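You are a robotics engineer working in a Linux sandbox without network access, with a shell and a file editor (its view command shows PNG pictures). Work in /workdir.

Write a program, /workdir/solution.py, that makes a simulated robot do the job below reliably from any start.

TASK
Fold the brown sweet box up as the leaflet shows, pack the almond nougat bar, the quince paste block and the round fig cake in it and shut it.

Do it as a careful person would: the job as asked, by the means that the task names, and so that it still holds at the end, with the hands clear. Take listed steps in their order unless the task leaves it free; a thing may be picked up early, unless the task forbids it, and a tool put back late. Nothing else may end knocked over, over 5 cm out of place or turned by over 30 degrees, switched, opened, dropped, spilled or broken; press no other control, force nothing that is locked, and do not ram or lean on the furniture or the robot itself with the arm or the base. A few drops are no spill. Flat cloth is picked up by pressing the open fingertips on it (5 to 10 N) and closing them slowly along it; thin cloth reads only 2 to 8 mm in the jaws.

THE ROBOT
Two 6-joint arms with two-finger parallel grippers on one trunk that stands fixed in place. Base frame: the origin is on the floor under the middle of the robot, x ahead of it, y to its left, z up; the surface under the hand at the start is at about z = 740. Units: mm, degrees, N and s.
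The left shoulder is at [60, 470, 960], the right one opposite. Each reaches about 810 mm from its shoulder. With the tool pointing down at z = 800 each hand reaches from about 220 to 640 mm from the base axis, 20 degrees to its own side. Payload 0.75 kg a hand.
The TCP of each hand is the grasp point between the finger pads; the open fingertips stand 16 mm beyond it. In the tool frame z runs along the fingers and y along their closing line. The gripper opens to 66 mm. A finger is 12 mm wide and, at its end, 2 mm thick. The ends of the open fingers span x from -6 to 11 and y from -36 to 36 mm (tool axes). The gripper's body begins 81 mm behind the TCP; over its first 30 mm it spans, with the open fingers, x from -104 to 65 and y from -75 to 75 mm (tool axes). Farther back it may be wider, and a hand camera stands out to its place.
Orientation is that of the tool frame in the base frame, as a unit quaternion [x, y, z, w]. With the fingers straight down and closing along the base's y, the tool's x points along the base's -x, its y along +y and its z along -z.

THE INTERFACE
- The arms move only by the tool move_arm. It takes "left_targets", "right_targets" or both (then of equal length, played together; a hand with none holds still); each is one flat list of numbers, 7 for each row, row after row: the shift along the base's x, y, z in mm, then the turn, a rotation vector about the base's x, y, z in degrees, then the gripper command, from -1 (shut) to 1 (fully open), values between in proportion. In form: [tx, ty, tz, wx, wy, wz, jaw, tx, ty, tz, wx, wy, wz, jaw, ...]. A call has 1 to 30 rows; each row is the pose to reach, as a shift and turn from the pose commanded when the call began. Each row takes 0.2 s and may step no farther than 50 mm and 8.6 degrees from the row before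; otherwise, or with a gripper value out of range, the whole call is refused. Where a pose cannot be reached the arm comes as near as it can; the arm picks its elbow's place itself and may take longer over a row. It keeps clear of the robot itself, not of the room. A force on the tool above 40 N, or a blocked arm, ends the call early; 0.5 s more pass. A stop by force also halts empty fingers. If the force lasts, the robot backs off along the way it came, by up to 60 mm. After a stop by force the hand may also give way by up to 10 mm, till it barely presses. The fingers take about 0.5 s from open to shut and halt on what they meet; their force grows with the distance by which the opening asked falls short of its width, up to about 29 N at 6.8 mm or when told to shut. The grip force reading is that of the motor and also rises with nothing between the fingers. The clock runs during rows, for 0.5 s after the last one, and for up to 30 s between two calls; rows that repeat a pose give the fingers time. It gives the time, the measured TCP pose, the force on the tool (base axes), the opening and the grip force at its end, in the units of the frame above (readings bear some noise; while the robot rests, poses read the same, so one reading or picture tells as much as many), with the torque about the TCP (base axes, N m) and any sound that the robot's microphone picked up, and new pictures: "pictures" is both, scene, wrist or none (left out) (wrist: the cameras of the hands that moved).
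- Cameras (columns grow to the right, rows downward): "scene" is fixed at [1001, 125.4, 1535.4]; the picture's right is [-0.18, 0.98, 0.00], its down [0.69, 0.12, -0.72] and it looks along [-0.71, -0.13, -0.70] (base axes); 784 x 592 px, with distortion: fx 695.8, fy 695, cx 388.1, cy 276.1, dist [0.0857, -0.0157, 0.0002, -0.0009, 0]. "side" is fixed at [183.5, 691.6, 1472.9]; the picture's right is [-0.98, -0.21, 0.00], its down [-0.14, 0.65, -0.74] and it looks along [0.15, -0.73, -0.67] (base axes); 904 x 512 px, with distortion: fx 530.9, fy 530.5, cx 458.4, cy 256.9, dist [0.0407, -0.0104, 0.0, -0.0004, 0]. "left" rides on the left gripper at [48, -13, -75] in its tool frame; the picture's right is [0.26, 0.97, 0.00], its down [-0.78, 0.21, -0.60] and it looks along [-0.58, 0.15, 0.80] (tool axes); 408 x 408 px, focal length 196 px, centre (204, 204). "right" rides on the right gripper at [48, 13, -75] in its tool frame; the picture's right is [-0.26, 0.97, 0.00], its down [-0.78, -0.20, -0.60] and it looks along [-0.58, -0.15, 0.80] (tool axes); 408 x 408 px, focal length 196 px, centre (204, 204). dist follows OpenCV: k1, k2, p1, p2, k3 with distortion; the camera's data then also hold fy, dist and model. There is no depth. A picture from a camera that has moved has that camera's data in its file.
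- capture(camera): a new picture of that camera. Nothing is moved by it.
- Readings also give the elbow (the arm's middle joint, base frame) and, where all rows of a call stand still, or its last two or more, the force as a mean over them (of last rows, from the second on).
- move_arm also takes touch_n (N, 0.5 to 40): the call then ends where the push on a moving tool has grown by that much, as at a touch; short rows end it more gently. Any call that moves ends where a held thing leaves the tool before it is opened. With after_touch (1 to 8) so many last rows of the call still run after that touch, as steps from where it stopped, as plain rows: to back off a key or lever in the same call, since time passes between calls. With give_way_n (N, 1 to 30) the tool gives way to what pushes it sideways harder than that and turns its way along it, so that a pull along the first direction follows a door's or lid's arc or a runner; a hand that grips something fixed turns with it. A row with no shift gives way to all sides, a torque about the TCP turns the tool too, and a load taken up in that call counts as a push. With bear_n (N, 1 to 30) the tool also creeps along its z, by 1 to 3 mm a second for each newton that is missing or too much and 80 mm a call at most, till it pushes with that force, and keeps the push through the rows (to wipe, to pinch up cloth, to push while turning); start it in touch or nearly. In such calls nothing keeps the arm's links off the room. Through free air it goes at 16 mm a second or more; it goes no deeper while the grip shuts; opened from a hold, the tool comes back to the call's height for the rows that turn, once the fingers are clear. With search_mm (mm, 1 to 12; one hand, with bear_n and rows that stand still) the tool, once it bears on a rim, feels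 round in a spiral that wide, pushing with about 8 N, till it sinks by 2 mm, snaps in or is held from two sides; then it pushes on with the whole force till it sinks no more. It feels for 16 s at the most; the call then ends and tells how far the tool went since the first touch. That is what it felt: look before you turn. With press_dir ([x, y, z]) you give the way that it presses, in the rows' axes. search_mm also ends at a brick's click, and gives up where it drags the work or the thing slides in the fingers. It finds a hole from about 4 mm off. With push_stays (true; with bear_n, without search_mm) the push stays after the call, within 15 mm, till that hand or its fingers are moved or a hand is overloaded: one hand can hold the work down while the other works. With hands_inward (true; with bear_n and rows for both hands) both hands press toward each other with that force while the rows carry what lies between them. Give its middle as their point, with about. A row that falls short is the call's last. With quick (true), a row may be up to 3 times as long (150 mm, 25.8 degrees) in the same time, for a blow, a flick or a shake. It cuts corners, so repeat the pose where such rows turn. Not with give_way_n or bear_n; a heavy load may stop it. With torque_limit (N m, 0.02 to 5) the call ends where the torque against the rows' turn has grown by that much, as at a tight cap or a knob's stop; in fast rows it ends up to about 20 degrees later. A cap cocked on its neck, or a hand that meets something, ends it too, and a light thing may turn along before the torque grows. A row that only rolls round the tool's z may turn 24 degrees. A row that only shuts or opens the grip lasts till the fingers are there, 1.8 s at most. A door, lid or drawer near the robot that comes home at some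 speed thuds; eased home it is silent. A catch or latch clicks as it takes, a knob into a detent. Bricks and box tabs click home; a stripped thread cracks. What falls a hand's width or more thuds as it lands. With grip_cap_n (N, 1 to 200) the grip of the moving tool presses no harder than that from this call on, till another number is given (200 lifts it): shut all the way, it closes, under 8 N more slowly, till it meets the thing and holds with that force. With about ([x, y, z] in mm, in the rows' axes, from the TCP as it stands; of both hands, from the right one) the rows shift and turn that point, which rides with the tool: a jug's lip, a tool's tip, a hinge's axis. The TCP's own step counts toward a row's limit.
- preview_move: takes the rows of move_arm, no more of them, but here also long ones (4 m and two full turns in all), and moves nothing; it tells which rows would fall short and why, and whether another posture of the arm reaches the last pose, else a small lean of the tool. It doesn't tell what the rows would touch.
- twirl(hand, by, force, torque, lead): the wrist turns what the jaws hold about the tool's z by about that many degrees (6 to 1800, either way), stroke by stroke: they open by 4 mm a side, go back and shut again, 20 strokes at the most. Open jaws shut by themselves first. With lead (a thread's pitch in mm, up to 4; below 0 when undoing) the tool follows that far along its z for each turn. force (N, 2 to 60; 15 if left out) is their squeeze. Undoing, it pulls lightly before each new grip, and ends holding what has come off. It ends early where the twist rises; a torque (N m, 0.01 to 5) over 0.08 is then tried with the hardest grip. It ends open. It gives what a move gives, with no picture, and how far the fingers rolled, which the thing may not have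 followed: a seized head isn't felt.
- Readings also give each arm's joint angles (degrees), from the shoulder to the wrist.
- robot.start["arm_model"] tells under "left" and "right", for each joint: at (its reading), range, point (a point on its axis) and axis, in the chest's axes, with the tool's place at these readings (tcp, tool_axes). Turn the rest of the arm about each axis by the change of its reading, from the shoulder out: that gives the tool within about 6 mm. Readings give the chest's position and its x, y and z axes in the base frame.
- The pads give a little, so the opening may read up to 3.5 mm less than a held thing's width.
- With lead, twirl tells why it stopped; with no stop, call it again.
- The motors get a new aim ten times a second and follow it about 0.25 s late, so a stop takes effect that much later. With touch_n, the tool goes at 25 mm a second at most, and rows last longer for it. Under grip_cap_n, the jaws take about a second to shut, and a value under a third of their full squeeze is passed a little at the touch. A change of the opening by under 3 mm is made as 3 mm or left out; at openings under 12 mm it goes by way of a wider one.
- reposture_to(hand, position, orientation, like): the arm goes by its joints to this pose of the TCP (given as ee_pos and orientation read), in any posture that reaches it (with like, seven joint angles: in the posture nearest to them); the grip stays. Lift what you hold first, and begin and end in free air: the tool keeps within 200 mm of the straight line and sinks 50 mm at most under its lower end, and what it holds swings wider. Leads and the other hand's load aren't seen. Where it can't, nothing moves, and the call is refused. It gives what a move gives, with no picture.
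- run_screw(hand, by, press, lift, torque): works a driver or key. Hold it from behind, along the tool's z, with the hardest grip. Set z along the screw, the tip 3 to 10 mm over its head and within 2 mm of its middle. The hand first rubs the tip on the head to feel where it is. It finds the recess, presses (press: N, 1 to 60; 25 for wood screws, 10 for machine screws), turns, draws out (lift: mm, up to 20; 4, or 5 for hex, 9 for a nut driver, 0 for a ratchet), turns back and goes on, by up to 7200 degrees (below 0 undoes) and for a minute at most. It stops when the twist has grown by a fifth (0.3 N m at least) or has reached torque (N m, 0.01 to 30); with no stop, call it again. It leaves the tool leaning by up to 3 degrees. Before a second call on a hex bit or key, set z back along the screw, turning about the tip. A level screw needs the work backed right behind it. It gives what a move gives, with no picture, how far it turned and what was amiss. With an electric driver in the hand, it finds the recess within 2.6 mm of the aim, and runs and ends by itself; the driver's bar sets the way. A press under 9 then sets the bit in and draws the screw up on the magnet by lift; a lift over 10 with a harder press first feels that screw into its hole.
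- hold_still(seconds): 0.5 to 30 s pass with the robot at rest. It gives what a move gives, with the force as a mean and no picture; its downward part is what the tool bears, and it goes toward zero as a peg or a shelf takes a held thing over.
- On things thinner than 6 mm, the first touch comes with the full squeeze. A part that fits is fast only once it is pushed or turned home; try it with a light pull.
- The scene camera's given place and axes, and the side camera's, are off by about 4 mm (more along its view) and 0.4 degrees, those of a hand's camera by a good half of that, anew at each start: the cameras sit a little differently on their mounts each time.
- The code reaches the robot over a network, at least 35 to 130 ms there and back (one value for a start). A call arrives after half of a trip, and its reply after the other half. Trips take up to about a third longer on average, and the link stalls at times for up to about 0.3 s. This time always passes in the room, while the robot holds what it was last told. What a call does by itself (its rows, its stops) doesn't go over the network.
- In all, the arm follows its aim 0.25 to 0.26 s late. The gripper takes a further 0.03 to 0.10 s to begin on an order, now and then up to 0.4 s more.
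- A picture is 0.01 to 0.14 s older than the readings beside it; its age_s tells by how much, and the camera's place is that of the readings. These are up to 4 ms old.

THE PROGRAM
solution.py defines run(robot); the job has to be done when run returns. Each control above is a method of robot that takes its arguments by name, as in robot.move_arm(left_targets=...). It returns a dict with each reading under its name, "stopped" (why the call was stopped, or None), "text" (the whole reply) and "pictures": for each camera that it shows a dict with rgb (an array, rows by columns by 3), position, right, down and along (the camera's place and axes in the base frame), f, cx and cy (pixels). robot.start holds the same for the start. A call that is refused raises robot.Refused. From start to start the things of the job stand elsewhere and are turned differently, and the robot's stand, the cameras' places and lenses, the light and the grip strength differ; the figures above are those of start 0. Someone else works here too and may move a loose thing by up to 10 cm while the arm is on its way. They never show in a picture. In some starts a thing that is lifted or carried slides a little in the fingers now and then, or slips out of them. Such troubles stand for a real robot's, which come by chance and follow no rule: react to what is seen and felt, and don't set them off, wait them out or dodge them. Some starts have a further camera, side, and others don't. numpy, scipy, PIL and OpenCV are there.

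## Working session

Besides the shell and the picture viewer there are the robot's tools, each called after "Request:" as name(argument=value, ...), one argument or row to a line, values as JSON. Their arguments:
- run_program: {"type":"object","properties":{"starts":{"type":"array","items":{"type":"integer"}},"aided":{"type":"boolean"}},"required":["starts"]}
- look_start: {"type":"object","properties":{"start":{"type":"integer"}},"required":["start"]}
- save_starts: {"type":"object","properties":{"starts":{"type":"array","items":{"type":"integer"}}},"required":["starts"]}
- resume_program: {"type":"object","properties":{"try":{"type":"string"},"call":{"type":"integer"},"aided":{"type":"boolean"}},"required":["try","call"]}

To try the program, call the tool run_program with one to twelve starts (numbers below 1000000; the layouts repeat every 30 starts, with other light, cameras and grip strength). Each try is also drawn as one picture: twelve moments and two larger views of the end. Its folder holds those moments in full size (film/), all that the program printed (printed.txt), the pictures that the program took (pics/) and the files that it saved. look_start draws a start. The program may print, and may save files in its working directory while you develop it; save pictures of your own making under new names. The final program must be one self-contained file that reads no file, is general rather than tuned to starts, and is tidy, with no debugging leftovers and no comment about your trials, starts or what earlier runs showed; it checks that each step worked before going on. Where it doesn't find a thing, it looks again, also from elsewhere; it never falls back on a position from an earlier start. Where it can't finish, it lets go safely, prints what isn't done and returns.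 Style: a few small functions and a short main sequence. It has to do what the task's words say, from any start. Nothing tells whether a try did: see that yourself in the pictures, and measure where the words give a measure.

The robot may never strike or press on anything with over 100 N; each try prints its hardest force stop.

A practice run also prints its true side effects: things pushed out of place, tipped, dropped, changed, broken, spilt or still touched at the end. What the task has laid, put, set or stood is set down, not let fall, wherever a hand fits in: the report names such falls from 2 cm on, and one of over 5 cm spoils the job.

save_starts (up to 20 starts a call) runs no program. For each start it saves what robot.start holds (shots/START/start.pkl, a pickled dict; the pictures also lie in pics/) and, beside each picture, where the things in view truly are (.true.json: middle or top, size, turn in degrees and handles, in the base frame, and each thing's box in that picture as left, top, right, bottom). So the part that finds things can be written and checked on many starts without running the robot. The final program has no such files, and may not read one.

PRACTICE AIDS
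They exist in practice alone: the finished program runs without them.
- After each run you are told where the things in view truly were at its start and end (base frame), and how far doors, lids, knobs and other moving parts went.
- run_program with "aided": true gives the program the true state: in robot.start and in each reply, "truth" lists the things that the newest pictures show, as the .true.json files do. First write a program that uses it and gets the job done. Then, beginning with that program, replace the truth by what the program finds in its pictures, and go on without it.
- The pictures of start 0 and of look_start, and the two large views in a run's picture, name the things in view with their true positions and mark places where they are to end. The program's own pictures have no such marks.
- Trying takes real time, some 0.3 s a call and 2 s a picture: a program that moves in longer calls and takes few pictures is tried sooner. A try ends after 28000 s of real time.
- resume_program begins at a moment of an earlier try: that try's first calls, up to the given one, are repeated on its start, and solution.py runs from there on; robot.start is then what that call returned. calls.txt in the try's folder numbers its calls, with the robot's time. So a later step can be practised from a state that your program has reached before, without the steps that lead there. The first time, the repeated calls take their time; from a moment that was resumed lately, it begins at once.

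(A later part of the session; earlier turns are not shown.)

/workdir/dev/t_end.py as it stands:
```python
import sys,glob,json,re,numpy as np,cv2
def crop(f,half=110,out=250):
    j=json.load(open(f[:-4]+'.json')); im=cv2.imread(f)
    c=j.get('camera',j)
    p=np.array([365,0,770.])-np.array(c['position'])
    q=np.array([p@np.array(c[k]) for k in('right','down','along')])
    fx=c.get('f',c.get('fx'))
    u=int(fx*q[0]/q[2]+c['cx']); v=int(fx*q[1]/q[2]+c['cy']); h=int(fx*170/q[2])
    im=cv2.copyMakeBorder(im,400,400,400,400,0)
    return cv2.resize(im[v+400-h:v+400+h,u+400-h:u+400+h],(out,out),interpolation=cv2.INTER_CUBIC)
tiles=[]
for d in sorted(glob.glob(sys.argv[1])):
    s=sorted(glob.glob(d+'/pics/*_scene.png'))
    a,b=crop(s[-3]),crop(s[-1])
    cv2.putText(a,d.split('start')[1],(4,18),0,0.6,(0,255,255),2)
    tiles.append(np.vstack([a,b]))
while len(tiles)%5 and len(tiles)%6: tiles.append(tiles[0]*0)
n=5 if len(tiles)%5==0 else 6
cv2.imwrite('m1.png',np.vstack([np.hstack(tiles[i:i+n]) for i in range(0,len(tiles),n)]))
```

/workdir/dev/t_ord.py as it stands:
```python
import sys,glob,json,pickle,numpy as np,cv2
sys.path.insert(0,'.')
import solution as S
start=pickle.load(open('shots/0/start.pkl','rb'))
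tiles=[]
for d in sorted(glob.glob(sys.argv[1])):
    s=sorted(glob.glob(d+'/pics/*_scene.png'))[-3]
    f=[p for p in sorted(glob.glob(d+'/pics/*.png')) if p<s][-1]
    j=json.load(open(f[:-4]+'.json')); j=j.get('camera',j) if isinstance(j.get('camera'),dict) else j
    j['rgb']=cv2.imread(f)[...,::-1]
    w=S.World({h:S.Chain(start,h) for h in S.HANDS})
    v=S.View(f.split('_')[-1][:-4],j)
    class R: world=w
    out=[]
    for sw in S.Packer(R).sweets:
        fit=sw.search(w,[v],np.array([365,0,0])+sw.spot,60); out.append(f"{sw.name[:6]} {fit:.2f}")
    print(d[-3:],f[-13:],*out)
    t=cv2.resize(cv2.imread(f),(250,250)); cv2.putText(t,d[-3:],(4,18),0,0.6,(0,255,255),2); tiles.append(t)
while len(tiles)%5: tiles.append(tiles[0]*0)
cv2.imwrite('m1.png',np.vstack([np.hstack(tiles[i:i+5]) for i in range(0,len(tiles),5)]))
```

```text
truly, at the start (base frame, mm): brown sweet box middle [438.0, -31.0, 741.0], turned 22.0 degrees; almond nougat bar middle [489.0, -357.0, 750.0], turned 108.0 degrees; brown sweet box inside top [437.0, -29.0, 743.0], turned 22.0 degrees; quince paste block middle [618.0, -397.0, 751.0], turned -47.0 degrees; round fig cake middle [546.0, 406.0, 751.0], turned -28.0 degrees; brown sweet box inner wall middle [507.0, -200.0, 741.0], turned to -0.0 degrees (shut 90.0, open 0.0); brown sweet box left front ear middle [376.0, -189.0, 741.0], turned to -0.0 degrees (shut 90.0, open 0.0); brown sweet box wall top middle [496.0, -173.0, 741.0], turned to -0.0 degrees (shut 90.0, open 0.0); brown sweet box front wall middle [485.0, -145.0, 741.0], turned to -0.0 degrees (shut 90.0, open 0.0); brown sweet box left back ear middle [282.0, 37.0, 741.0], turned to 0.0 degrees (shut 90.0, open 0.0); brown sweet box left lid wing middle [245.0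, 154.0, 741.0], turned to 0.0 degrees (shut 90.0, open 0.0); brown sweet box back wall middle [391.0, 83.0, 741.0], turned to -0.0 degrees (shut 90.0, open 0.0); brown sweet box lid middle [346.0, 192.0, 741.0], turned to 0.0 degrees (shut 90.0, open 0.0); brown sweet box left side middle [329.0, -76.0, 741.0], turned to 0.0 degrees (shut 90.0, open 0.0); brown sweet box right front ear middle [594.0, -99.0, 741.0], turned to -0.0 degrees (shut 90.0, open 0.0); brown sweet box lid flap middle [303.0, 297.0, 741.0], turned to 0.0 degrees (shut 90.0, open 0.0)
truly, at the end (base frame, mm): brown sweet box wall top middle [366.0, -93.0, 794.0], turned to 91.6 degrees (shut 90.0, open 0.0); brown sweet box front wall middle [366.0, -96.0, 768.0], turned to 89.5 degrees (shut 90.0, open 0.0); brown sweet box back wall middle [367.0, 98.0, 768.0], turned to 87.7 degrees (shut 90.0, open 0.0); brown sweet box inner wall middle [366.0, -90.0, 768.0], turned to 88.9 degrees (shut 90.0, open 0.0); brown sweet box lid flap middle [366.0, -85.0, 769.0], turned to 85.2 degrees (shut 90.0, open 0.0); brown sweet box lid middle [367.0, 8.0, 793.0], turned to 93.3 degrees (shut 90.0, open 0.0); brown sweet box left lid wing middle [281.0, 5.0, 772.0], turned to 93.5 degrees (shut 90.0, open 0.0); brown sweet box left side middle [275.0, 1.0, 768.0], turned to 89.8 degrees (shut 90.0, open 0.0); brown sweet box right lid wing middle [453.0, 4.0, 772.0], turned to 92.8 degrees (shut 90.0, open 0.0); brown sweet box right side middle [458.0, 0.0, 768.0], turned to 90.1 degrees (shut 90.0, open 0.0)
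truly, parts that move: brown sweet box inner wall turns from 90 (shut) to 0 (open) degrees: -0 at the start, -0 to 114.2 on the way, 88.9 at the end; brown sweet box left front ear turns from 90 (shut) to 0 (open) degrees: -0 at the start, -58.4 to 136.4 on the way, 89.6 at the end; brown sweet box wall top turns from 90 (shut) to 0 (open) degrees: -0 at the start, -0.1 to 97 on the way, 91.6 at the end; brown sweet box front wall turns from 90 (shut) to 0 (open) degrees: -0 at the start, -0.1 to 96.1 on the way, 89.5 at the end; brown sweet box left back ear turns from 90 (shut) to 0 (open) degrees: 0 at the start, -58.4 to 149.7 on the way, 89.5 at the end; brown sweet box left lid wing turns from 90 (shut) to 0 (open) degrees: 0 at the start, 0 to 160.6 on the way, 93.5 at the end; brown sweet box back wall turns from 90 (shut) to 0 (open) degrees: -0 at the start, -0.5 to 90.5 on the way, 87.7 at the end; brown sweet box lid turns from 90 (shut) to 0 (open) degrees: 0 at the start, -1.5 to 93.3 on the way, 93.3 at the end
The box is folded, packed and shut.

start 234: the program ran to its end; ended at 883 s after 466 calls; force stops 0; side effects: none; picture: runs/064_start234/film.png
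truly, at the start (base frame, mm): brown sweet box middle [420.0, -120.0, 741.0], turned 16.0 degrees; almond nougat bar middle [293.0, -434.0, 750.0], turned -43.0 degrees; brown sweet box inside top [419.0, -119.0, 743.0], turned 16.0 degrees; quince paste block middle [531.0, -468.0, 751.0], turned -63.0 degrees; round fig cake middle [497.0, 317.0, 751.0], turned -134.0 degrees; brown sweet box left front ear middle [341.0, -271.0, 741.0], turned to -0.0 degrees (shut 90.0, open 0.0); brown sweet box back wall middle [385.0, -2.0, 741.0], turned to -0.0 degrees (shut 90.0, open 0.0); brown sweet box lid middle [352.0, 111.0, 741.0], turned to 0.0 degrees (shut 90.0, open 0.0); brown sweet box inner wall middle [471.0, -296.0, 741.0], turned to -0.0 degrees (shut 90.0, open 0.0); brown sweet box left back ear middle [272.0, -36.0, 741.0], turned to 0.0 degrees (shut 90.0, open 0.0); brown sweet box wall top middle [463.0, -267.0, 741.0], turned to -0.0 degrees (shut 90.0, open 0.0); brown sweet box left lid wing middle [247.0, 84.0, 741.0], turned to 0.0 degrees (shut 90.0, open 0.0); brown sweet box front wall middle [454.0, -239.0, 741.0], turned to -0.0 degrees (shut 90.0, open 0.0); brown sweet box right lid wing middle [454.0, 145.0, 741.0], turned to 0.0 degrees (shut 90.0, open 0.0); brown sweet box right back ear middle [498.0, 30.0, 741.0], turned to 0.0 degrees (shut 90.0, open 0.0); brown sweet box left side middle [306.0, -154.0, 741.0], turned to 0.0 degrees (shut 90.0, open 0.0)
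truly, at the end (base frame, mm): brown sweet box wall top middle [365.0, -98.0, 794.0], turned to 91.4 degrees (shut 90.0, open 0.0); brown sweet box front wall middle [366.0, -101.0, 768.0], turned to 89.5 degrees (shut 90.0, open 0.0); brown sweet box inner wall middle [365.0, -94.0, 768.0], turned to 89.1 degrees (shut 90.0, open 0.0); brown sweet box back wall middle [363.0, 93.0, 768.0], turned to 88.6 degrees (shut 90.0, open 0.0); brown sweet box lid flap middle [365.0, -90.0, 766.0], turned to 85.1 degrees (shut 90.0, open 0.0); brown sweet box lid middle [364.0, 2.0, 791.0], turned to 93.4 degrees (shut 90.0, open 0.0); brown sweet box left side middle [272.0, -6.0, 768.0], turned to 89.5 degrees (shut 90.0, open 0.0); brown sweet box left lid wing middle [278.0, -2.0, 770.0], turned to 93.5 degrees (shut 90.0, open 0.0); brown sweet box right side middle [456.0, -3.0, 768.0], turned to 89.9 degrees (shut 90.0, open 0.0); brown sweet box right lid wing middle [451.0, 1.0, 770.0], turned to 90.0 degrees (shut 90.0, open 0.0)
truly, parts that move: brown sweet box left front ear turns from 90 (shut) to 0 (open) degrees: -0 at the start, -57.7 to 134.8 on the way, 89.6 at the end; brown sweet box back wall turns from 90 (shut) to 0 (open) degrees: -0 at the start, -0.6 to 90.5 on the way, 88.6 at the end; brown sweet box lid turns from 90 (shut) to 0 (open) degrees: 0 at the start, -1.2 to 93.4 on the way, 93.4 at the end; brown sweet box inner wall turns from 90 (shut) to 0 (open) degrees: -0 at the start, -0 to 112.1 on the way, 89.1 at the end; brown sweet box left back ear turns from 90 (shut) to 0 (open) degrees: 0 at the start, -57.6 to 148.7 on the way, 89.5 at the end; brown sweet box wall top turns from 90 (shut) to 0 (open) degrees: -0 at the start, -0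 to 96.7 on the way, 91.4 at the end; brown sweet box left lid wing turns from 90 (shut) to 0 (open) degrees: 0 at the start, 0 to 159.8 on the way, 93.5 at the end; brown sweet box front wall turns from 90 (shut) to 0 (open) degrees: -0 at the start, -0 to 94.3 on the way, 89.5 at the end
The box is folded, packed and shut.

start 235: the program ran to its end; ended at 953 s after 517 calls; force stops 0; side effects: none; picture: runs/064_start235/film.png
truly, at the start (base frame, mm): brown sweet box middle [428.0, -77.0, 741.0], turned 43.0 degrees; almond nougat bar middle [350.0, -329.0, 750.0], turned -170.0 degrees; brown sweet box inside top [427.0, -76.0, 743.0], turned 43.0 degrees; quince paste block middle [608.0, -307.0, 751.0], turned 27.0 degrees; round fig cake middle [484.0, 477.0, 751.0], turned 124.0 degrees; brown sweet box left side middle [342.0, -158.0, 741.0], turned to 0.0 degrees (shut 90.0, open 0.0); brown sweet box left front ear middle [426.0, -247.0, 741.0], turned to -0.0 degrees (shut 90.0, open 0.0); brown sweet box front wall middle [513.0, -167.0, 741.0], turned to -0.0 degrees (shut 90.0, open 0.0); brown sweet box wall top middle [533.0, -189.0, 741.0], turned to -0.0 degrees (shut 90.0, open 0.0); brown sweet box left back ear middle [258.0, -68.0, 741.0], turned to 0.0 degrees (shut 90.0, open 0.0); brown sweet box inner wall middle [553.0, -210.0, 741.0], turned to -0.0 degrees (shut 90.0, open 0.0); brown sweet box lid middle [263.0, 99.0, 741.0], turned to 0.0 degrees (shut 90.0, open 0.0); brown sweet box back wall middle [344.0, 13.0, 741.0], turned to -0.0 degrees (shut 90.0, open 0.0); brown sweet box left lid wing middle [182.0, 28.0, 741.0], turned to 0.0 degrees (shut 90.0, open 0.0); brown sweet box right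 lid wing middle [340.0, 175.0, 741.0], turned to 0.0 degrees (shut 90.0, open 0.0); brown sweet box lid flap middle [186.0, 182.0, 741.0], turned to 0.0 degrees (shut 90.0, open 0.0)
truly, at the end (base frame, mm): brown sweet box middle [360.0, -1.0, 741.0], turned 1.0 degrees; brown sweet box wall top middle [361.0, -94.0, 794.0], turned to 91.2 degrees (shut 90.0, open 0.0); brown sweet box front wall middle [361.0, -97.0, 768.0], turned to 89.5 degrees (shut 90.0, open 0.0); brown sweet box inner wall middle [361.0, -91.0, 768.0], turned to 89.3 degrees (shut 90.0, open 0.0); brown sweet box back wall middle [359.0, 97.0, 768.0], turned to 87.6 degrees (shut 90.0, open 0.0); brown sweet box right back ear middle [422.0, 94.0, 768.0], turned to 89.5 degrees (shut 90.0, open 0.0); brown sweet box lid middle [360.0, 7.0, 794.0], turned to 92.4 degrees (shut 90.0, open 0.0); brown sweet box left side middle [269.0, -2.0, 768.0], turned to 90.0 degrees (shut 90.0, open 0.0); brown sweet box right lid wing middle [447.0, 4.0, 773.0], turned to 92.3 degrees (shut 90.0, open 0.0); brown sweet box right side middle [452.0, 0.0, 768.0], turned to 89.6 degrees (shut 90.0, open 0.0)
truly, parts that move: brown sweet box left side turns from 90 (shut) to 0 (open) degrees: 0 at the start, 0 to 151.6 on the way, 90 at the end; brown sweet box left front ear turns from 90 (shut) to 0 (open) degrees: -0 at the start, -47 to 136.8 on the way, 89.6 at the end; brown sweet box front wall turns from 90 (shut) to 0 (open) degrees: -0 at the start, -1.1 to 90.9 on the way, 89.5 at the end; brown sweet box wall top turns from 90 (shut) to 0 (open) degrees: -0 at the start, -0 to 96.4 on the way, 91.2 at the end; brown sweet box left back ear turns from 90 (shut) to 0 (open) degrees: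 0 at the start, -47 to 151.8 on the way, 89.5 at the end; brown sweet box inner wall turns from 90 (shut) to 0 (open) degrees: -0 at the start, -0 to 115.1 on the way, 89.3 at the end; brown sweet box lid turns from 90 (shut) to 0 (open) degrees: 0 at the start, -1.1 to 92.6 on the way, 92.4 at the end; brown sweet box back wall turns from 90 (shut) to 0 (open) degrees: -0 at the start, -0.9 to 90.5 on the way, 87.6 at the end
While setting the quince paste block aside: stopped in row 8 (right hand): the held thing left the tool; the commanded pose is now the measured one.
While packing the almond nougat bar: stopped in row 4 (right hand): the held thing left the tool; the commanded pose is now the measured one.
The box is folded, packed and shut.

start 236: the program ran to its end; ended at 868 s after 452 calls; force stops 0; side effects: none; picture: runs/064_start236/film.png
truly, at the start (base frame, mm): brown sweet box middle [438.0, -43.0, 741.0], turned -5.0 degrees; almond nougat bar middle [271.0, -452.0, 750.0], turned -89.0 degrees; brown sweet box inside top [438.0, -42.0, 743.0], turned -5.0 degrees; quince paste block middle [284.0, -319.0, 751.0], turned -121.0 degrees; round fig cake middle [538.0, 402.0, 751.0], turned -118.0 degrees; brown sweet box left back ear middle [331.0, 89.0, 741.0], turned to 0.0 degrees (shut 90.0, open 0.0); brown sweet box left side middle [320.0, -33.0, 741.0], turned to 0.0 degrees (shut 90.0, open 0.0); brown sweet box back wall middle [449.0, 79.0, 741.0], turned to -0.0 degrees (shut 90.0, open 0.0); brown sweet box left lid wing middle [352.0, 210.0, 741.0], turned to 0.0 degrees (shut 90.0, open 0.0); brown sweet box lid middle [459.0, 197.0, 741.0], turned to 0.0 degrees (shut 90.0, open 0.0); brown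 sweet box left front ear middle [309.0, -155.0, 741.0], turned to -0.0 degrees (shut 90.0, open 0.0); brown sweet box right back ear middle [566.0, 68.0, 741.0], turned to 0.0 degrees (shut 90.0, open 0.0); brown sweet box right side middle [555.0, -54.0, 741.0], turned to 0.0 degrees (shut 90.0, open 0.0); brown sweet box front wall middle [427.0, -166.0, 741.0], turned to -0.0 degrees (shut 90.0, open 0.0); brown sweet box inner wall middle [421.0, -225.0, 741.0], turned to -0.0 degrees (shut 90.0, open 0.0); brown sweet box right lid wing middle [567.0, 191.0, 741.0], turned to 0.0 degrees (shut 90.0, open 0.0)
truly, at the end (base frame, mm): brown sweet box middle [371.0, -4.0, 741.0], turned -1.0 degrees; brown sweet box wall top middle [369.0, -98.0, 794.0], turned to 91.4 degrees (shut 90.0, open 0.0); brown sweet box front wall middle [369.0, -101.0, 768.0], turned to 89.5 degrees (shut 90.0, open 0.0); brown sweet box back wall middle [372.0, 93.0, 768.0], turned to 88.5 degrees (shut 90.0, open 0.0); brown sweet box inner wall middle [369.0, -95.0, 768.0], turned to 89.1 degrees (shut 90.0, open 0.0); brown sweet box lid flap middle [369.0, -91.0, 767.0], turned to 85.4 degrees (shut 90.0, open 0.0); brown sweet box lid middle [371.0, 2.0, 792.0], turned to 93.2 degrees (shut 90.0, open 0.0); brown sweet box left lid wing middle [285.0, 0.0, 771.0], turned to 93.3 degrees (shut 90.0, open 0.0); brown sweet box left side middle [279.0, -3.0, 768.0], turned to 89.5 degrees (shut 90.0, open 0.0); brown sweet box right side middle [462.0, -6.0, 768.0], turned to 90.3 degrees (shut 90.0, open 0.0)
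truly, parts that move: brown sweet box left back ear turns from 90 (shut) to 0 (open) degrees: 0 at the start, -56.1 to 148 on the way, 89.5 at the end; brown sweet box left side turns from 90 (shut) to 0 (open) degrees: 0 at the start, 0 to 154.1 on the way, 89.5 at the end; brown sweet box back wall turns from 90 (shut) to 0 (open) degrees: -0 at the start, -0.8 to 90.5 on the way, 88.5 at the end; brown sweet box left lid wing turns from 90 (shut) to 0 (open) degrees: 0 at the start, 0 to 159.5 on the way, 93.3 at the end; brown sweet box lid turns from 90 (shut) to 0 (open) degrees: 0 at the start, -3.1 to 93.2 on the way, 93.2 at the end; brown sweet box left front ear turns from 90 (shut) to 0 (open) degrees: -0 at the start, -56.1 to 138.3 on the way, 89.6 at the end; brown sweet box right back ear turns from 90 (shut) to 0 (open) degrees: 0 at the start, -72.5 to 150.2 on the way, 89.5 at the end; brown sweet box right side turns from 90 (shut) to 0 (open) degrees: 0 at the start, 0 to 159.2 on the way, 90.3 at the end
The box is folded, packed and shut.

start 237: the program ran to its end; ended at 883 s after 477 calls; force stops 0; side effects: none; picture: runs/064_start237/film.png
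truly, at the start (base frame, mm): brown sweet box middle [388.0, -78.0, 741.0], turned 5.0 degrees; almond nougat bar middle [407.0, -415.0, 750.0], turned -141.0 degrees; brown sweet box inside top [387.0, -77.0, 743.0], turned 5.0 degrees; quince paste block middle [594.0, -286.0, 751.0], turned 46.0 degrees; round fig cake middle [318.0, 377.0, 751.0], turned -48.0 degrees; brown sweet box back wall middle [376.0, 44.0, 741.0], turned to -0.0 degrees (shut 90.0, open 0.0); brown sweet box lid middle [365.0, 162.0, 741.0], turned to 0.0 degrees (shut 90.0, open 0.0); brown sweet box left back ear middle [258.0, 32.0, 741.0], turned to 0.0 degrees (shut 90.0, open 0.0); brown sweet box left lid wing middle [257.0, 155.0, 741.0], turned to 0.0 degrees (shut 90.0, open 0.0); brown sweet box right back ear middle [493.0, 55.0, 741.0], turned to 0.0 degrees (shut 90.0, open 0.0); brown sweet box right lid wing middle [472.0, 176.0, 741.0], turned to 0.0 degrees (shut 90.0, open 0.0); brown sweet box inner wall middle [405.0, -260.0, 741.0], turned to -0.0 degrees (shut 90.0, open 0.0); brown sweet box wall top middle [402.0, -231.0, 741.0], turned to -0.0 degrees (shut 90.0, open 0.0); brown sweet box left front ear middle [282.0, -212.0, 741.0], turned to -0.0 degrees (shut 90.0, open 0.0); brown sweet box left side middle [270.0, -90.0, 741.0], turned to 0.0 degrees (shut 90.0, open 0.0); brown sweet box front wall middle [399.0, -201.0, 741.0], turned to -0.0 degrees (shut 90.0, open 0.0)
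truly, at the end (base frame, mm): brown sweet box wall top middle [366.0, -94.0, 794.0], turned to 91.8 degrees (shut 90.0, open 0.0); brown sweet box front wall middle [366.0, -98.0, 768.0], turned to 89.5 degrees (shut 90.0, open 0.0); brown sweet box back wall middle [363.0, 96.0, 768.0], turned to 89.6 degrees (shut 90.0, open 0.0); brown sweet box inner wall middle [366.0, -91.0, 768.0], turned to 88.6 degrees (shut 90.0, open 0.0); brown sweet box lid middle [365.0, 4.0, 792.0], turned to 92.2 degrees (shut 90.0, open 0.0); brown sweet box left side middle [273.0, -2.0, 768.0], turned to 89.4 degrees (shut 90.0, open 0.0); brown sweet box left lid wing middle [279.0, 0.0, 771.0], turned to 94.0 degrees (shut 90.0, open 0.0); brown sweet box right side middle [456.0, 0.0, 768.0], turned to 89.9 degrees (shut 90.0, open 0.0); sweet box leaflet middle [714.0, 152.0, 873.0], turned -81.0 degrees
truly, parts that move: brown sweet box back wall turns from 90 (shut) to 0 (open) degrees: -0 at the start, -0.9 to 90.5 on the way, 89.6 at the end; brown sweet box lid turns from 90 (shut) to 0 (open) degrees: 0 at the start, -1.8 to 92.2 on the way, 92.2 at the end; brown sweet box left back ear turns from 90 (shut) to 0 (open) degrees: 0 at the start, -55.3 to 148 on the way, 89.6 at the end; brown sweet box left lid wing turns from 90 (shut) to 0 (open) degrees: 0 at the start, 0 to 160.9 on the way, 94 at the end; brown sweet box right back ear turns from 90 (shut) to 0 (open) degrees: 0 at the start, -72.1 to 149.3 on the way, 89.6 at the end; brown sweet box right lid wing turns from 90 (shut) to 0 (open) degrees: 0 at the start, 0 to 158.2 on the way, 92 at the end; brown sweet box inner wall turns from 90 (shut) to 0 (open) degrees: -0 at the start, -0 to 117 on the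 way, 88.6 at the end; brown sweet box wall top turns from 90 (shut) to 0 (open) degrees: -0 at the start, -0 to 97.1 on the way, 91.8 at the end
While setting the quince paste block aside: stopped in row 9 (right hand): the held thing left the tool; the commanded pose is now the measured one.
The box is folded, packed and shut.

start 238: the program ran to its end; ended at 934 s after 517 calls; force stops 0; side effects: none; picture: runs/064_start238/film.png
truly, at the start (base frame, mm): brown sweet box middle [452.0, -27.0, 741.0], turned 5.0 degrees; almond nougat bar middle [391.0, -394.0, 750.0], turned 144.0 degrees; brown sweet box inside top [452.0, -25.0, 743.0], turned 5.0 degrees; quince paste block middle [563.0, -326.0, 751.0], turned 147.0 degrees; round fig cake middle [293.0, 396.0, 751.0], turned -116.0 degrees; brown sweet box left back ear middle [323.0, 84.0, 741.0], turned to 0.0 degrees (shut 90.0, open 0.0); brown sweet box left lid wing middle [322.0, 207.0, 741.0], turned to 0.0 degrees (shut 90.0, open 0.0); brown sweet box back wall middle [441.0, 96.0, 741.0], turned to -0.0 degrees (shut 90.0, open 0.0); brown sweet box lid middle [430.0, 213.0, 741.0], turned to 0.0 degrees (shut 90.0, open 0.0); brown sweet box left side middle [334.0, -38.0, 741.0], turned to 0.0 degrees (shut 90.0, open 0.0); brown sweet box inner wall middle [468.0, -209.0, 741.0], turned to -0.0 degrees (shut 90.0, open 0.0); brown sweet box wall top middle [466.0, -179.0, 741.0], turned to -0.0 degrees (shut 90.0, open 0.0); brown sweet box right back ear middle [558.0, 106.0, 741.0], turned to 0.0 degrees (shut 90.0, open 0.0); brown sweet box lid flap middle [420.0, 326.0, 741.0], turned to 0.0 degrees (shut 90.0, open 0.0); brown sweet box right lid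 wing middle [537.0, 227.0, 741.0], turned to 0.0 degrees (shut 90.0, open 0.0); brown sweet box front wall middle [463.0, -150.0, 741.0], turned to -0.0 degrees (shut 90.0, open 0.0)
truly, at the end (base frame, mm): brown sweet box wall top middle [372.0, -89.0, 794.0], turned to 90.8 degrees (shut 90.0, open 0.0); brown sweet box back wall middle [376.0, 102.0, 768.0], turned to 88.6 degrees (shut 90.0, open 0.0); brown sweet box front wall middle [372.0, -92.0, 768.0], turned to 89.5 degrees (shut 90.0, open 0.0); brown sweet box inner wall middle [372.0, -85.0, 768.0], turned to 89.5 degrees (shut 90.0, open 0.0); brown sweet box lid flap middle [372.0, -81.0, 767.0], turned to 85.7 degrees (shut 90.0, open 0.0); brown sweet box lid middle [374.0, 11.0, 792.0], turned to 93.2 degrees (shut 90.0, open 0.0); brown sweet box left side middle [282.0, 7.0, 768.0], turned to 89.5 degrees (shut 90.0, open 0.0); brown sweet box right lid wing middle [460.0, 7.0, 771.0], turned to 92.9 degrees (shut 90.0, open 0.0); brown sweet box right side middle [466.0, 3.0, 768.0], turned to 89.5 degrees (shut 90.0, open 0.0)
truly, parts that move: brown sweet box left back ear turns from 90 (shut) to 0 (open) degrees: 0 at the start, -57.7 to 148.4 on the way, 89.5 at the end; brown sweet box left lid wing turns from 90 (shut) to 0 (open) degrees: 0 at the start, 0 to 161.3 on the way, 94.2 at the end; brown sweet box back wall turns from 90 (shut) to 0 (open) degrees: -0 at the start, -0.8 to 90.5 on the way, 88.6 at the end; brown sweet box lid turns from 90 (shut) to 0 (open) degrees: 0 at the start, -1 to 93.2 on the way, 93.2 at the end; brown sweet box left side turns from 90 (shut) to 0 (open) degrees: 0 at the start, 0 to 154.6 on the way, 89.5 at the end; brown sweet box inner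 wall turns from 90 (shut) to 0 (open) degrees: -0 at the start, -0 to 111.2 on the way, 89.5 at the end; brown sweet box wall top turns from 90 (shut) to 0 (open) degrees: -0 at the start, -0 to 97 on the way, 90.8 at the end; brown sweet box right back ear turns from 90 (shut) to 0 (open) degrees: 0 at the start, -71.7 to 147.8 on the way, 89.5 at the end
While packing the almond nougat bar: stopped in row 6 (right hand): the held thing left the tool; the commanded pose is now the measured one.
The box is folded, packed and shut.

start 239: the program ran to its end; ended at 909 s after 487 calls; force stops 0; side effects: none; picture: runs/064_start239/film.png
truly, at the start (base frame, mm): brown sweet box middle [391.0, -95.0, 741.0], turned 30.0 degrees; almond nougat bar middle [660.0, -283.0, 750.0], turned 93.0 degrees; brown sweet box inside top [390.0, -93.0, 743.0], turned 30.0 degrees; quince paste block middle [381.0, -340.0, 751.0], turned 142.0 degrees; round fig cake middle [481.0, 398.0, 751.0], turned -17.0 degrees; brown sweet box left front ear middle [351.0, -260.0, 741.0], turned to -0.0 degrees (shut 90.0, open 0.0); brown sweet box inner wall middle [484.0, -253.0, 741.0], turned to -0.0 degrees (shut 90.0, open 0.0); brown sweet box wall top middle [469.0, -227.0, 741.0], turned to -0.0 degrees (shut 90.0, open 0.0); brown sweet box front wall middle [454.0, -201.0, 741.0], turned to -0.0 degrees (shut 90.0, open 0.0); brown sweet box back wall middle [329.0, 11.0, 741.0], turned to -0.0 degrees (shut 90.0, open 0.0); brown sweet box lid middle [270.0, 113.0, 741.0], turned to 0.0 degrees (shut 90.0, open 0.0); brown sweet box right back ear middle [431.0, 70.0, 741.0], turned to 0.0 degrees (shut 90.0, open 0.0); brown sweet box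 right lid wing middle [361.0, 171.0, 741.0], turned to 0.0 degrees (shut 90.0, open 0.0); brown sweet box left side middle [289.0, -155.0, 741.0], turned to 0.0 degrees (shut 90.0, open 0.0); brown sweet box right front ear middle [555.0, -141.0, 741.0], turned to -0.0 degrees (shut 90.0, open 0.0); brown sweet box left back ear middle [228.0, -49.0, 741.0], turned to 0.0 degrees (shut 90.0, open 0.0)
truly, at the end (base frame, mm): brown sweet box wall top middle [363.0, -93.0, 794.0], turned to 91.4 degrees (shut 90.0, open 0.0); brown sweet box front wall middle [363.0, -97.0, 768.0], turned to 89.5 degrees (shut 90.0, open 0.0); brown sweet box back wall middle [363.0, 97.0, 768.0], turned to 88.4 degrees (shut 90.0, open 0.0); brown sweet box inner wall middle [363.0, -90.0, 768.0], turned to 89.0 degrees (shut 90.0, open 0.0); brown sweet box lid middle [363.0, 7.0, 792.0], turned to 93.0 degrees (shut 90.0, open 0.0); brown sweet box left side middle [271.0, 0.0, 768.0], turned to 89.9 degrees (shut 90.0, open 0.0); brown sweet box right lid wing middle [449.0, 4.0, 771.0], turned to 92.3 degrees (shut 90.0, open 0.0); brown sweet box right side middle [455.0, 1.0, 768.0], turned to 89.5 degrees (shut 90.0, open 0.0)
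truly, parts that move: brown sweet box left front ear turns from 90 (shut) to 0 (open) degrees: -0 at the start, -57.6 to 136.8 on the way, 89.6 at the end; brown sweet box inner wall turns from 90 (shut) to 0 (open) degrees: -0 at the start, -0 to 110.6 on the way, 89 at the end; brown sweet box wall top turns from 90 (shut) to 0 (open) degrees: -0 at the start, -0 to 96.8 on the way, 91.4 at the end; brown sweet box front wall turns from 90 (shut) to 0 (open) degrees: -0 at the start, -0.7 to 94.7 on the way, 89.5 at the end; brown sweet box back wall turns from 90 (shut) to 0 (open) degrees: -0 at the start, -0.1 to 90.5 on the way, 88.4 at the end; brown sweet box lid turns from 90 (shut) to 0 (open) degrees: 0 at the start, -1.2 to 93 on the way, 93 at the end; brown sweet box right back ear turns from 90 (shut) to 0 (open) degrees: 0 at the start, -71.9 to 147.8 on the way, 89.5 at the end; brown sweet box right lid wing turns from 90 (shut) to 0 (open) degrees: 0 at the start, 0 to 158.6 on the way, 92.3 at the end
The box is folded, packed and shut.

start 249: the program ran to its end; ended at 920 s after 485 calls; force stops 0; side effects: none; picture: runs/064_start249/film.png
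truly, at the start (base frame, mm): brown sweet box middle [445.0, 35.0, 741.0], turned 155.0 degrees; almond nougat bar middle [319.0, -450.0, 750.0], turned 106.0 degrees; brown sweet box inside top [444.0, 33.0, 743.0], turned 155.0 degrees; quince paste block middle [468.0, -480.0, 751.0], turned -116.0 degrees; round fig cake middle [516.0, 361.0, 751.0], turned -169.0 degrees; brown sweet box right side middle [337.0, 84.0, 741.0], turned to 0.0 degrees (shut 90.0, open 0.0); brown sweet box left lid wing middle [440.0, -233.0, 741.0], turned to 0.0 degrees (shut 90.0, open 0.0); brown sweet box right front ear middle [389.0, 195.0, 741.0], turned to -0.0 degrees (shut 90.0, open 0.0); brown sweet box lid flap middle [296.0, -287.0, 741.0], turned to 0.0 degrees (shut 90.0, open 0.0); brown sweet box right back ear middle [286.0, -27.0, 741.0], turned to 0.0 degrees (shut 90.0, open 0.0); brown sweet box lid middle [343.0, -184.0, 741.0], turned to 0.0 degrees (shut 90.0, open 0.0); brown sweet box front wall middle [496.0, 146.0, 741.0], turned to -0.0 degrees (shut 90.0, open 0.0); brown sweet box wall top middle [509.0, 174.0, 741.0], turned to -0.0 degrees (shut 90.0, open 0.0); brown sweet box left back ear middle [500.0, -126.0, 741.0], turned to 0.0 degrees (shut 90.0, open 0.0); brown sweet box back wall middle [393.0, -77.0, 741.0], turned to -0.0 degrees (shut 90.0, open 0.0); brown sweet box inner wall middle [521.0, 200.0, 741.0], turned to -0.0 degrees (shut 90.0, open 0.0)
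truly, at the end (base frame, mm): brown sweet box inside top [360.0, 0.0, 743.0], turned 180.0 degrees; brown sweet box wall top middle [361.0, 95.0, 794.0], turned to 91.3 degrees (shut 90.0, open 0.0); brown sweet box front wall middle [361.0, 98.0, 768.0], turned to 89.5 degrees (shut 90.0, open 0.0); brown sweet box back wall middle [360.0, -96.0, 768.0], turned to 87.7 degrees (shut 90.0, open 0.0); brown sweet box inner wall middle [361.0, 91.0, 768.0], turned to 89.2 degrees (shut 90.0, open 0.0); brown sweet box lid flap middle [361.0, 87.0, 767.0], turned to 84.5 degrees (shut 90.0, open 0.0); brown sweet box lid middle [360.0, -6.0, 792.0], turned to 93.9 degrees (shut 90.0, open 0.0); brown sweet box right lid wing middle [275.0, -2.0, 771.0], turned to 93.4 degrees (shut 90.0, open 0.0); brown sweet box right side middle [269.0, 2.0, 768.0], turned to 89.9 degrees (shut 90.0, open 0.0); brown sweet box left lid wing middle [447.0, -3.0, 771.0], turned to 90.2 degrees (shut 90.0, open 0.0); sweet box leaflet middle [723.0, -209.0, 873.0], turned -95.0 degrees; brown sweet box left side middle [452.0, 1.0, 768.0], turned to 89.7 degrees (shut 90.0, open 0.0)
truly, parts that move: brown sweet box right side turns from 90 (shut) to 0 (open) degrees: 0 at the start, 0 to 153.6 on the way, 89.9 at the end; brown sweet box left lid wing turns from 90 (shut) to 0 (open) degrees: 0 at the start, 0 to 155.1 on the way, 90.2 at the end; brown sweet box right front ear turns from 90 (shut) to 0 (open) degrees: -0 at the start, -54.4 to 135.1 on the way, 89.6 at the end; brown sweet box lid flap turns from 90 (shut) to 0 (open) degrees: 0 at the start, 0 to 115.6 on the way, 84.5 at the end; brown sweet box right back ear turns from 90 (shut) to 0 (open) degrees: 0 at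 the start, -54.3 to 152.6 on the way, 89.5 at the end; brown sweet box lid turns from 90 (shut) to 0 (open) degrees: 0 at the start, -1.2 to 93.9 on the way, 93.9 at the end; brown sweet box front wall turns from 90 (shut) to 0 (open) degrees: -0 at the start, -0.6 to 93.3 on the way, 89.5 at the end; brown sweet box wall top turns from 90 (shut) to 0 (open) degrees: -0 at the start, -0 to 97 on the way, 91.3 at the end
The box is folded, packed and shut.
```

```bash
cd /workdir && cp solution.py dev/sol_064.py && cat > /tmp/m.py <<'E'
import sys,glob,numpy as np,cv2
tiles=[]
for d in sorted(glob.glob('runs/064_*')):
    s=sorted(glob.glob(d+'/pics/*_scene.png'))[-3]
    P=sorted(glob.glob(d+'/pics/*.png'))
    f=[p for p in P if p<s][-1]
    a=cv2.resize(cv2.imread(f),(215,215)); cv2.putText(a,d[-3:],(4,18),0,0.6,(0,255,255),2)
    tiles.append(np.vstack([a,cv2.resize(cv2.imread(P[-1]),(215,215))]))
tiles.append(tiles[0]*0)
cv2.imwrite('m2.png',np.vstack([np.hstack(tiles[i:i+6]) for i in (0,6)]))
E
python /tmp/m.py; python dev/t_end.py 'runs/064_*'; python dev/t_ord.py 'runs/064_*' | cut -c1-40; python dev/t_end.py 'runs/064_*'
```

```text
230 /465_left.png almond 0.50 quince 0.4
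231 /497_left.png almond 0.45 quince 0.4
232 /457_left.png almond 0.46 quince 0.4
233 /466_left.png almond 0.44 quince 0.4
234 /466_left.png almond 0.45 quince 0.4
235 /519_left.png almond 0.48 quince 0.4
236 /451_left.png almond 0.44 quince 0.4
237 /477_left.png almond 0.47 quince 0.4
238 /519_left.png almond 0.43 quince 0.3
239 /488_left.png almond 0.49 quince 0.4
249 /486_left.png almond 0.49 quince 0.4
```

View /workdir/m2.png

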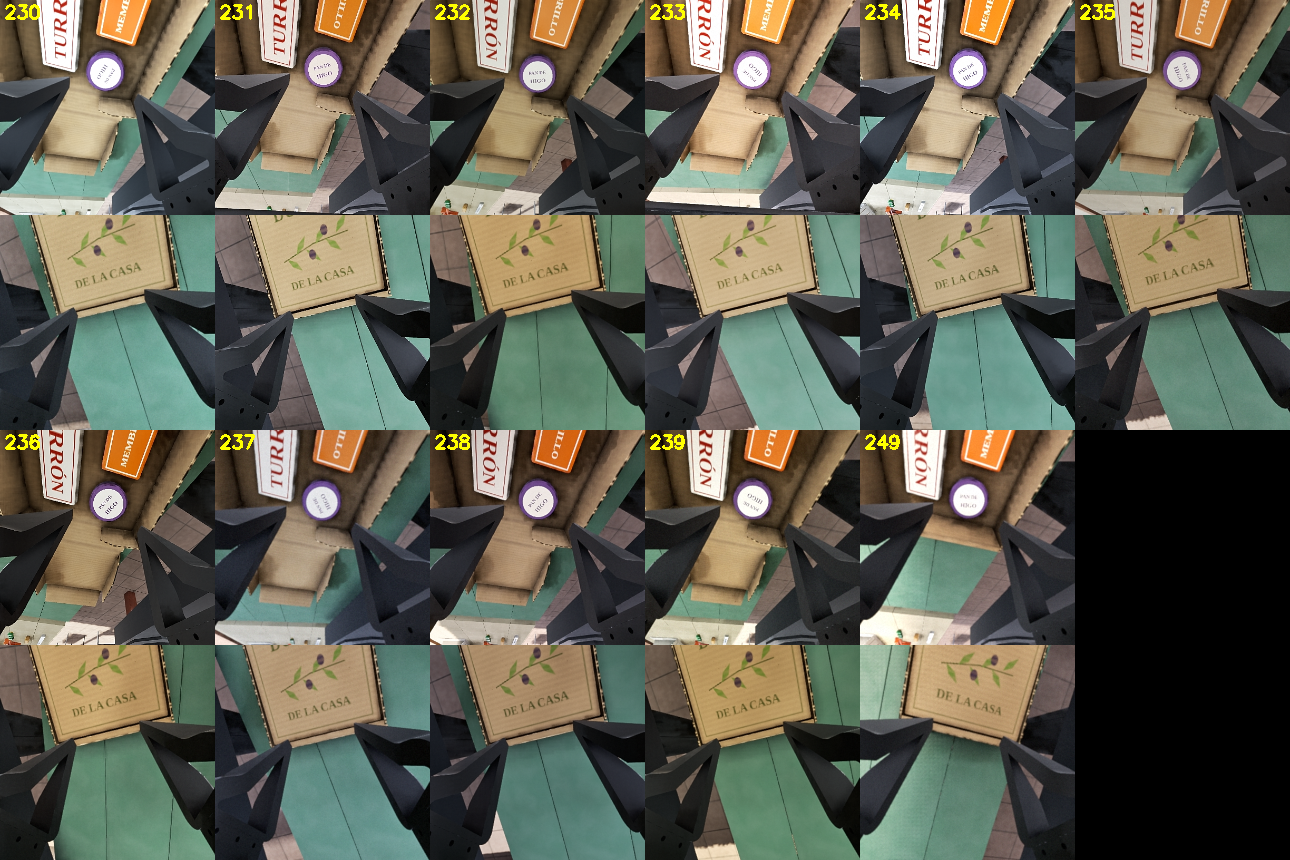

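View /workdir/m1.png

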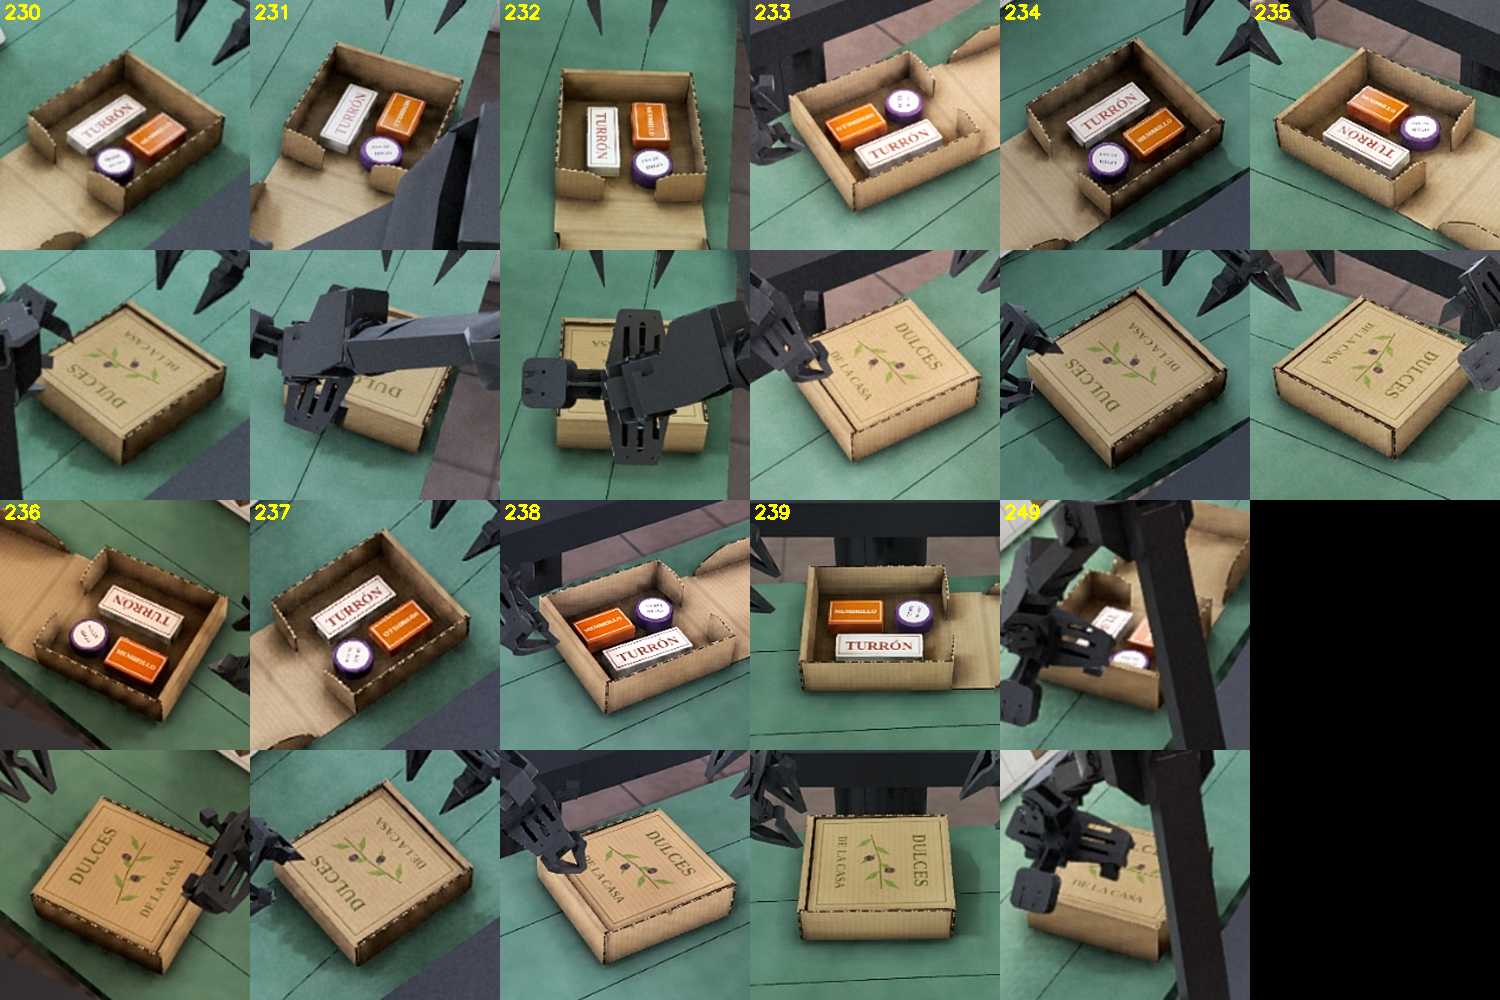

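```bash
cd /workdir && cmp solution.py runs/064_start249/solution.py && echo same; grep -nE "open\(|pickle|imwrite|imread|truth|snap|TEMP|sys\.|/workdir" solution.py; grep -nE "^(import|from)|print\(" solution.py; grep -il "thud" runs/064_*/calls.txt runs/064_*/printed.txt
```

```text
same
8:from contextlib import suppress
9:from itertools import product, takewhile
11:import cv2
12:import numpy as np
13:from scipy.ndimage import gaussian_filter1d, map_coordinates, minimum_filter1d
14:from scipy.spatial.transform import Rotation
1412:            print(f"While {what}: {trouble}.")
1421:            print(f"Not done: {what}, and all that comes after it.")
1423:    print("The box is folded, packed and shut.")
```

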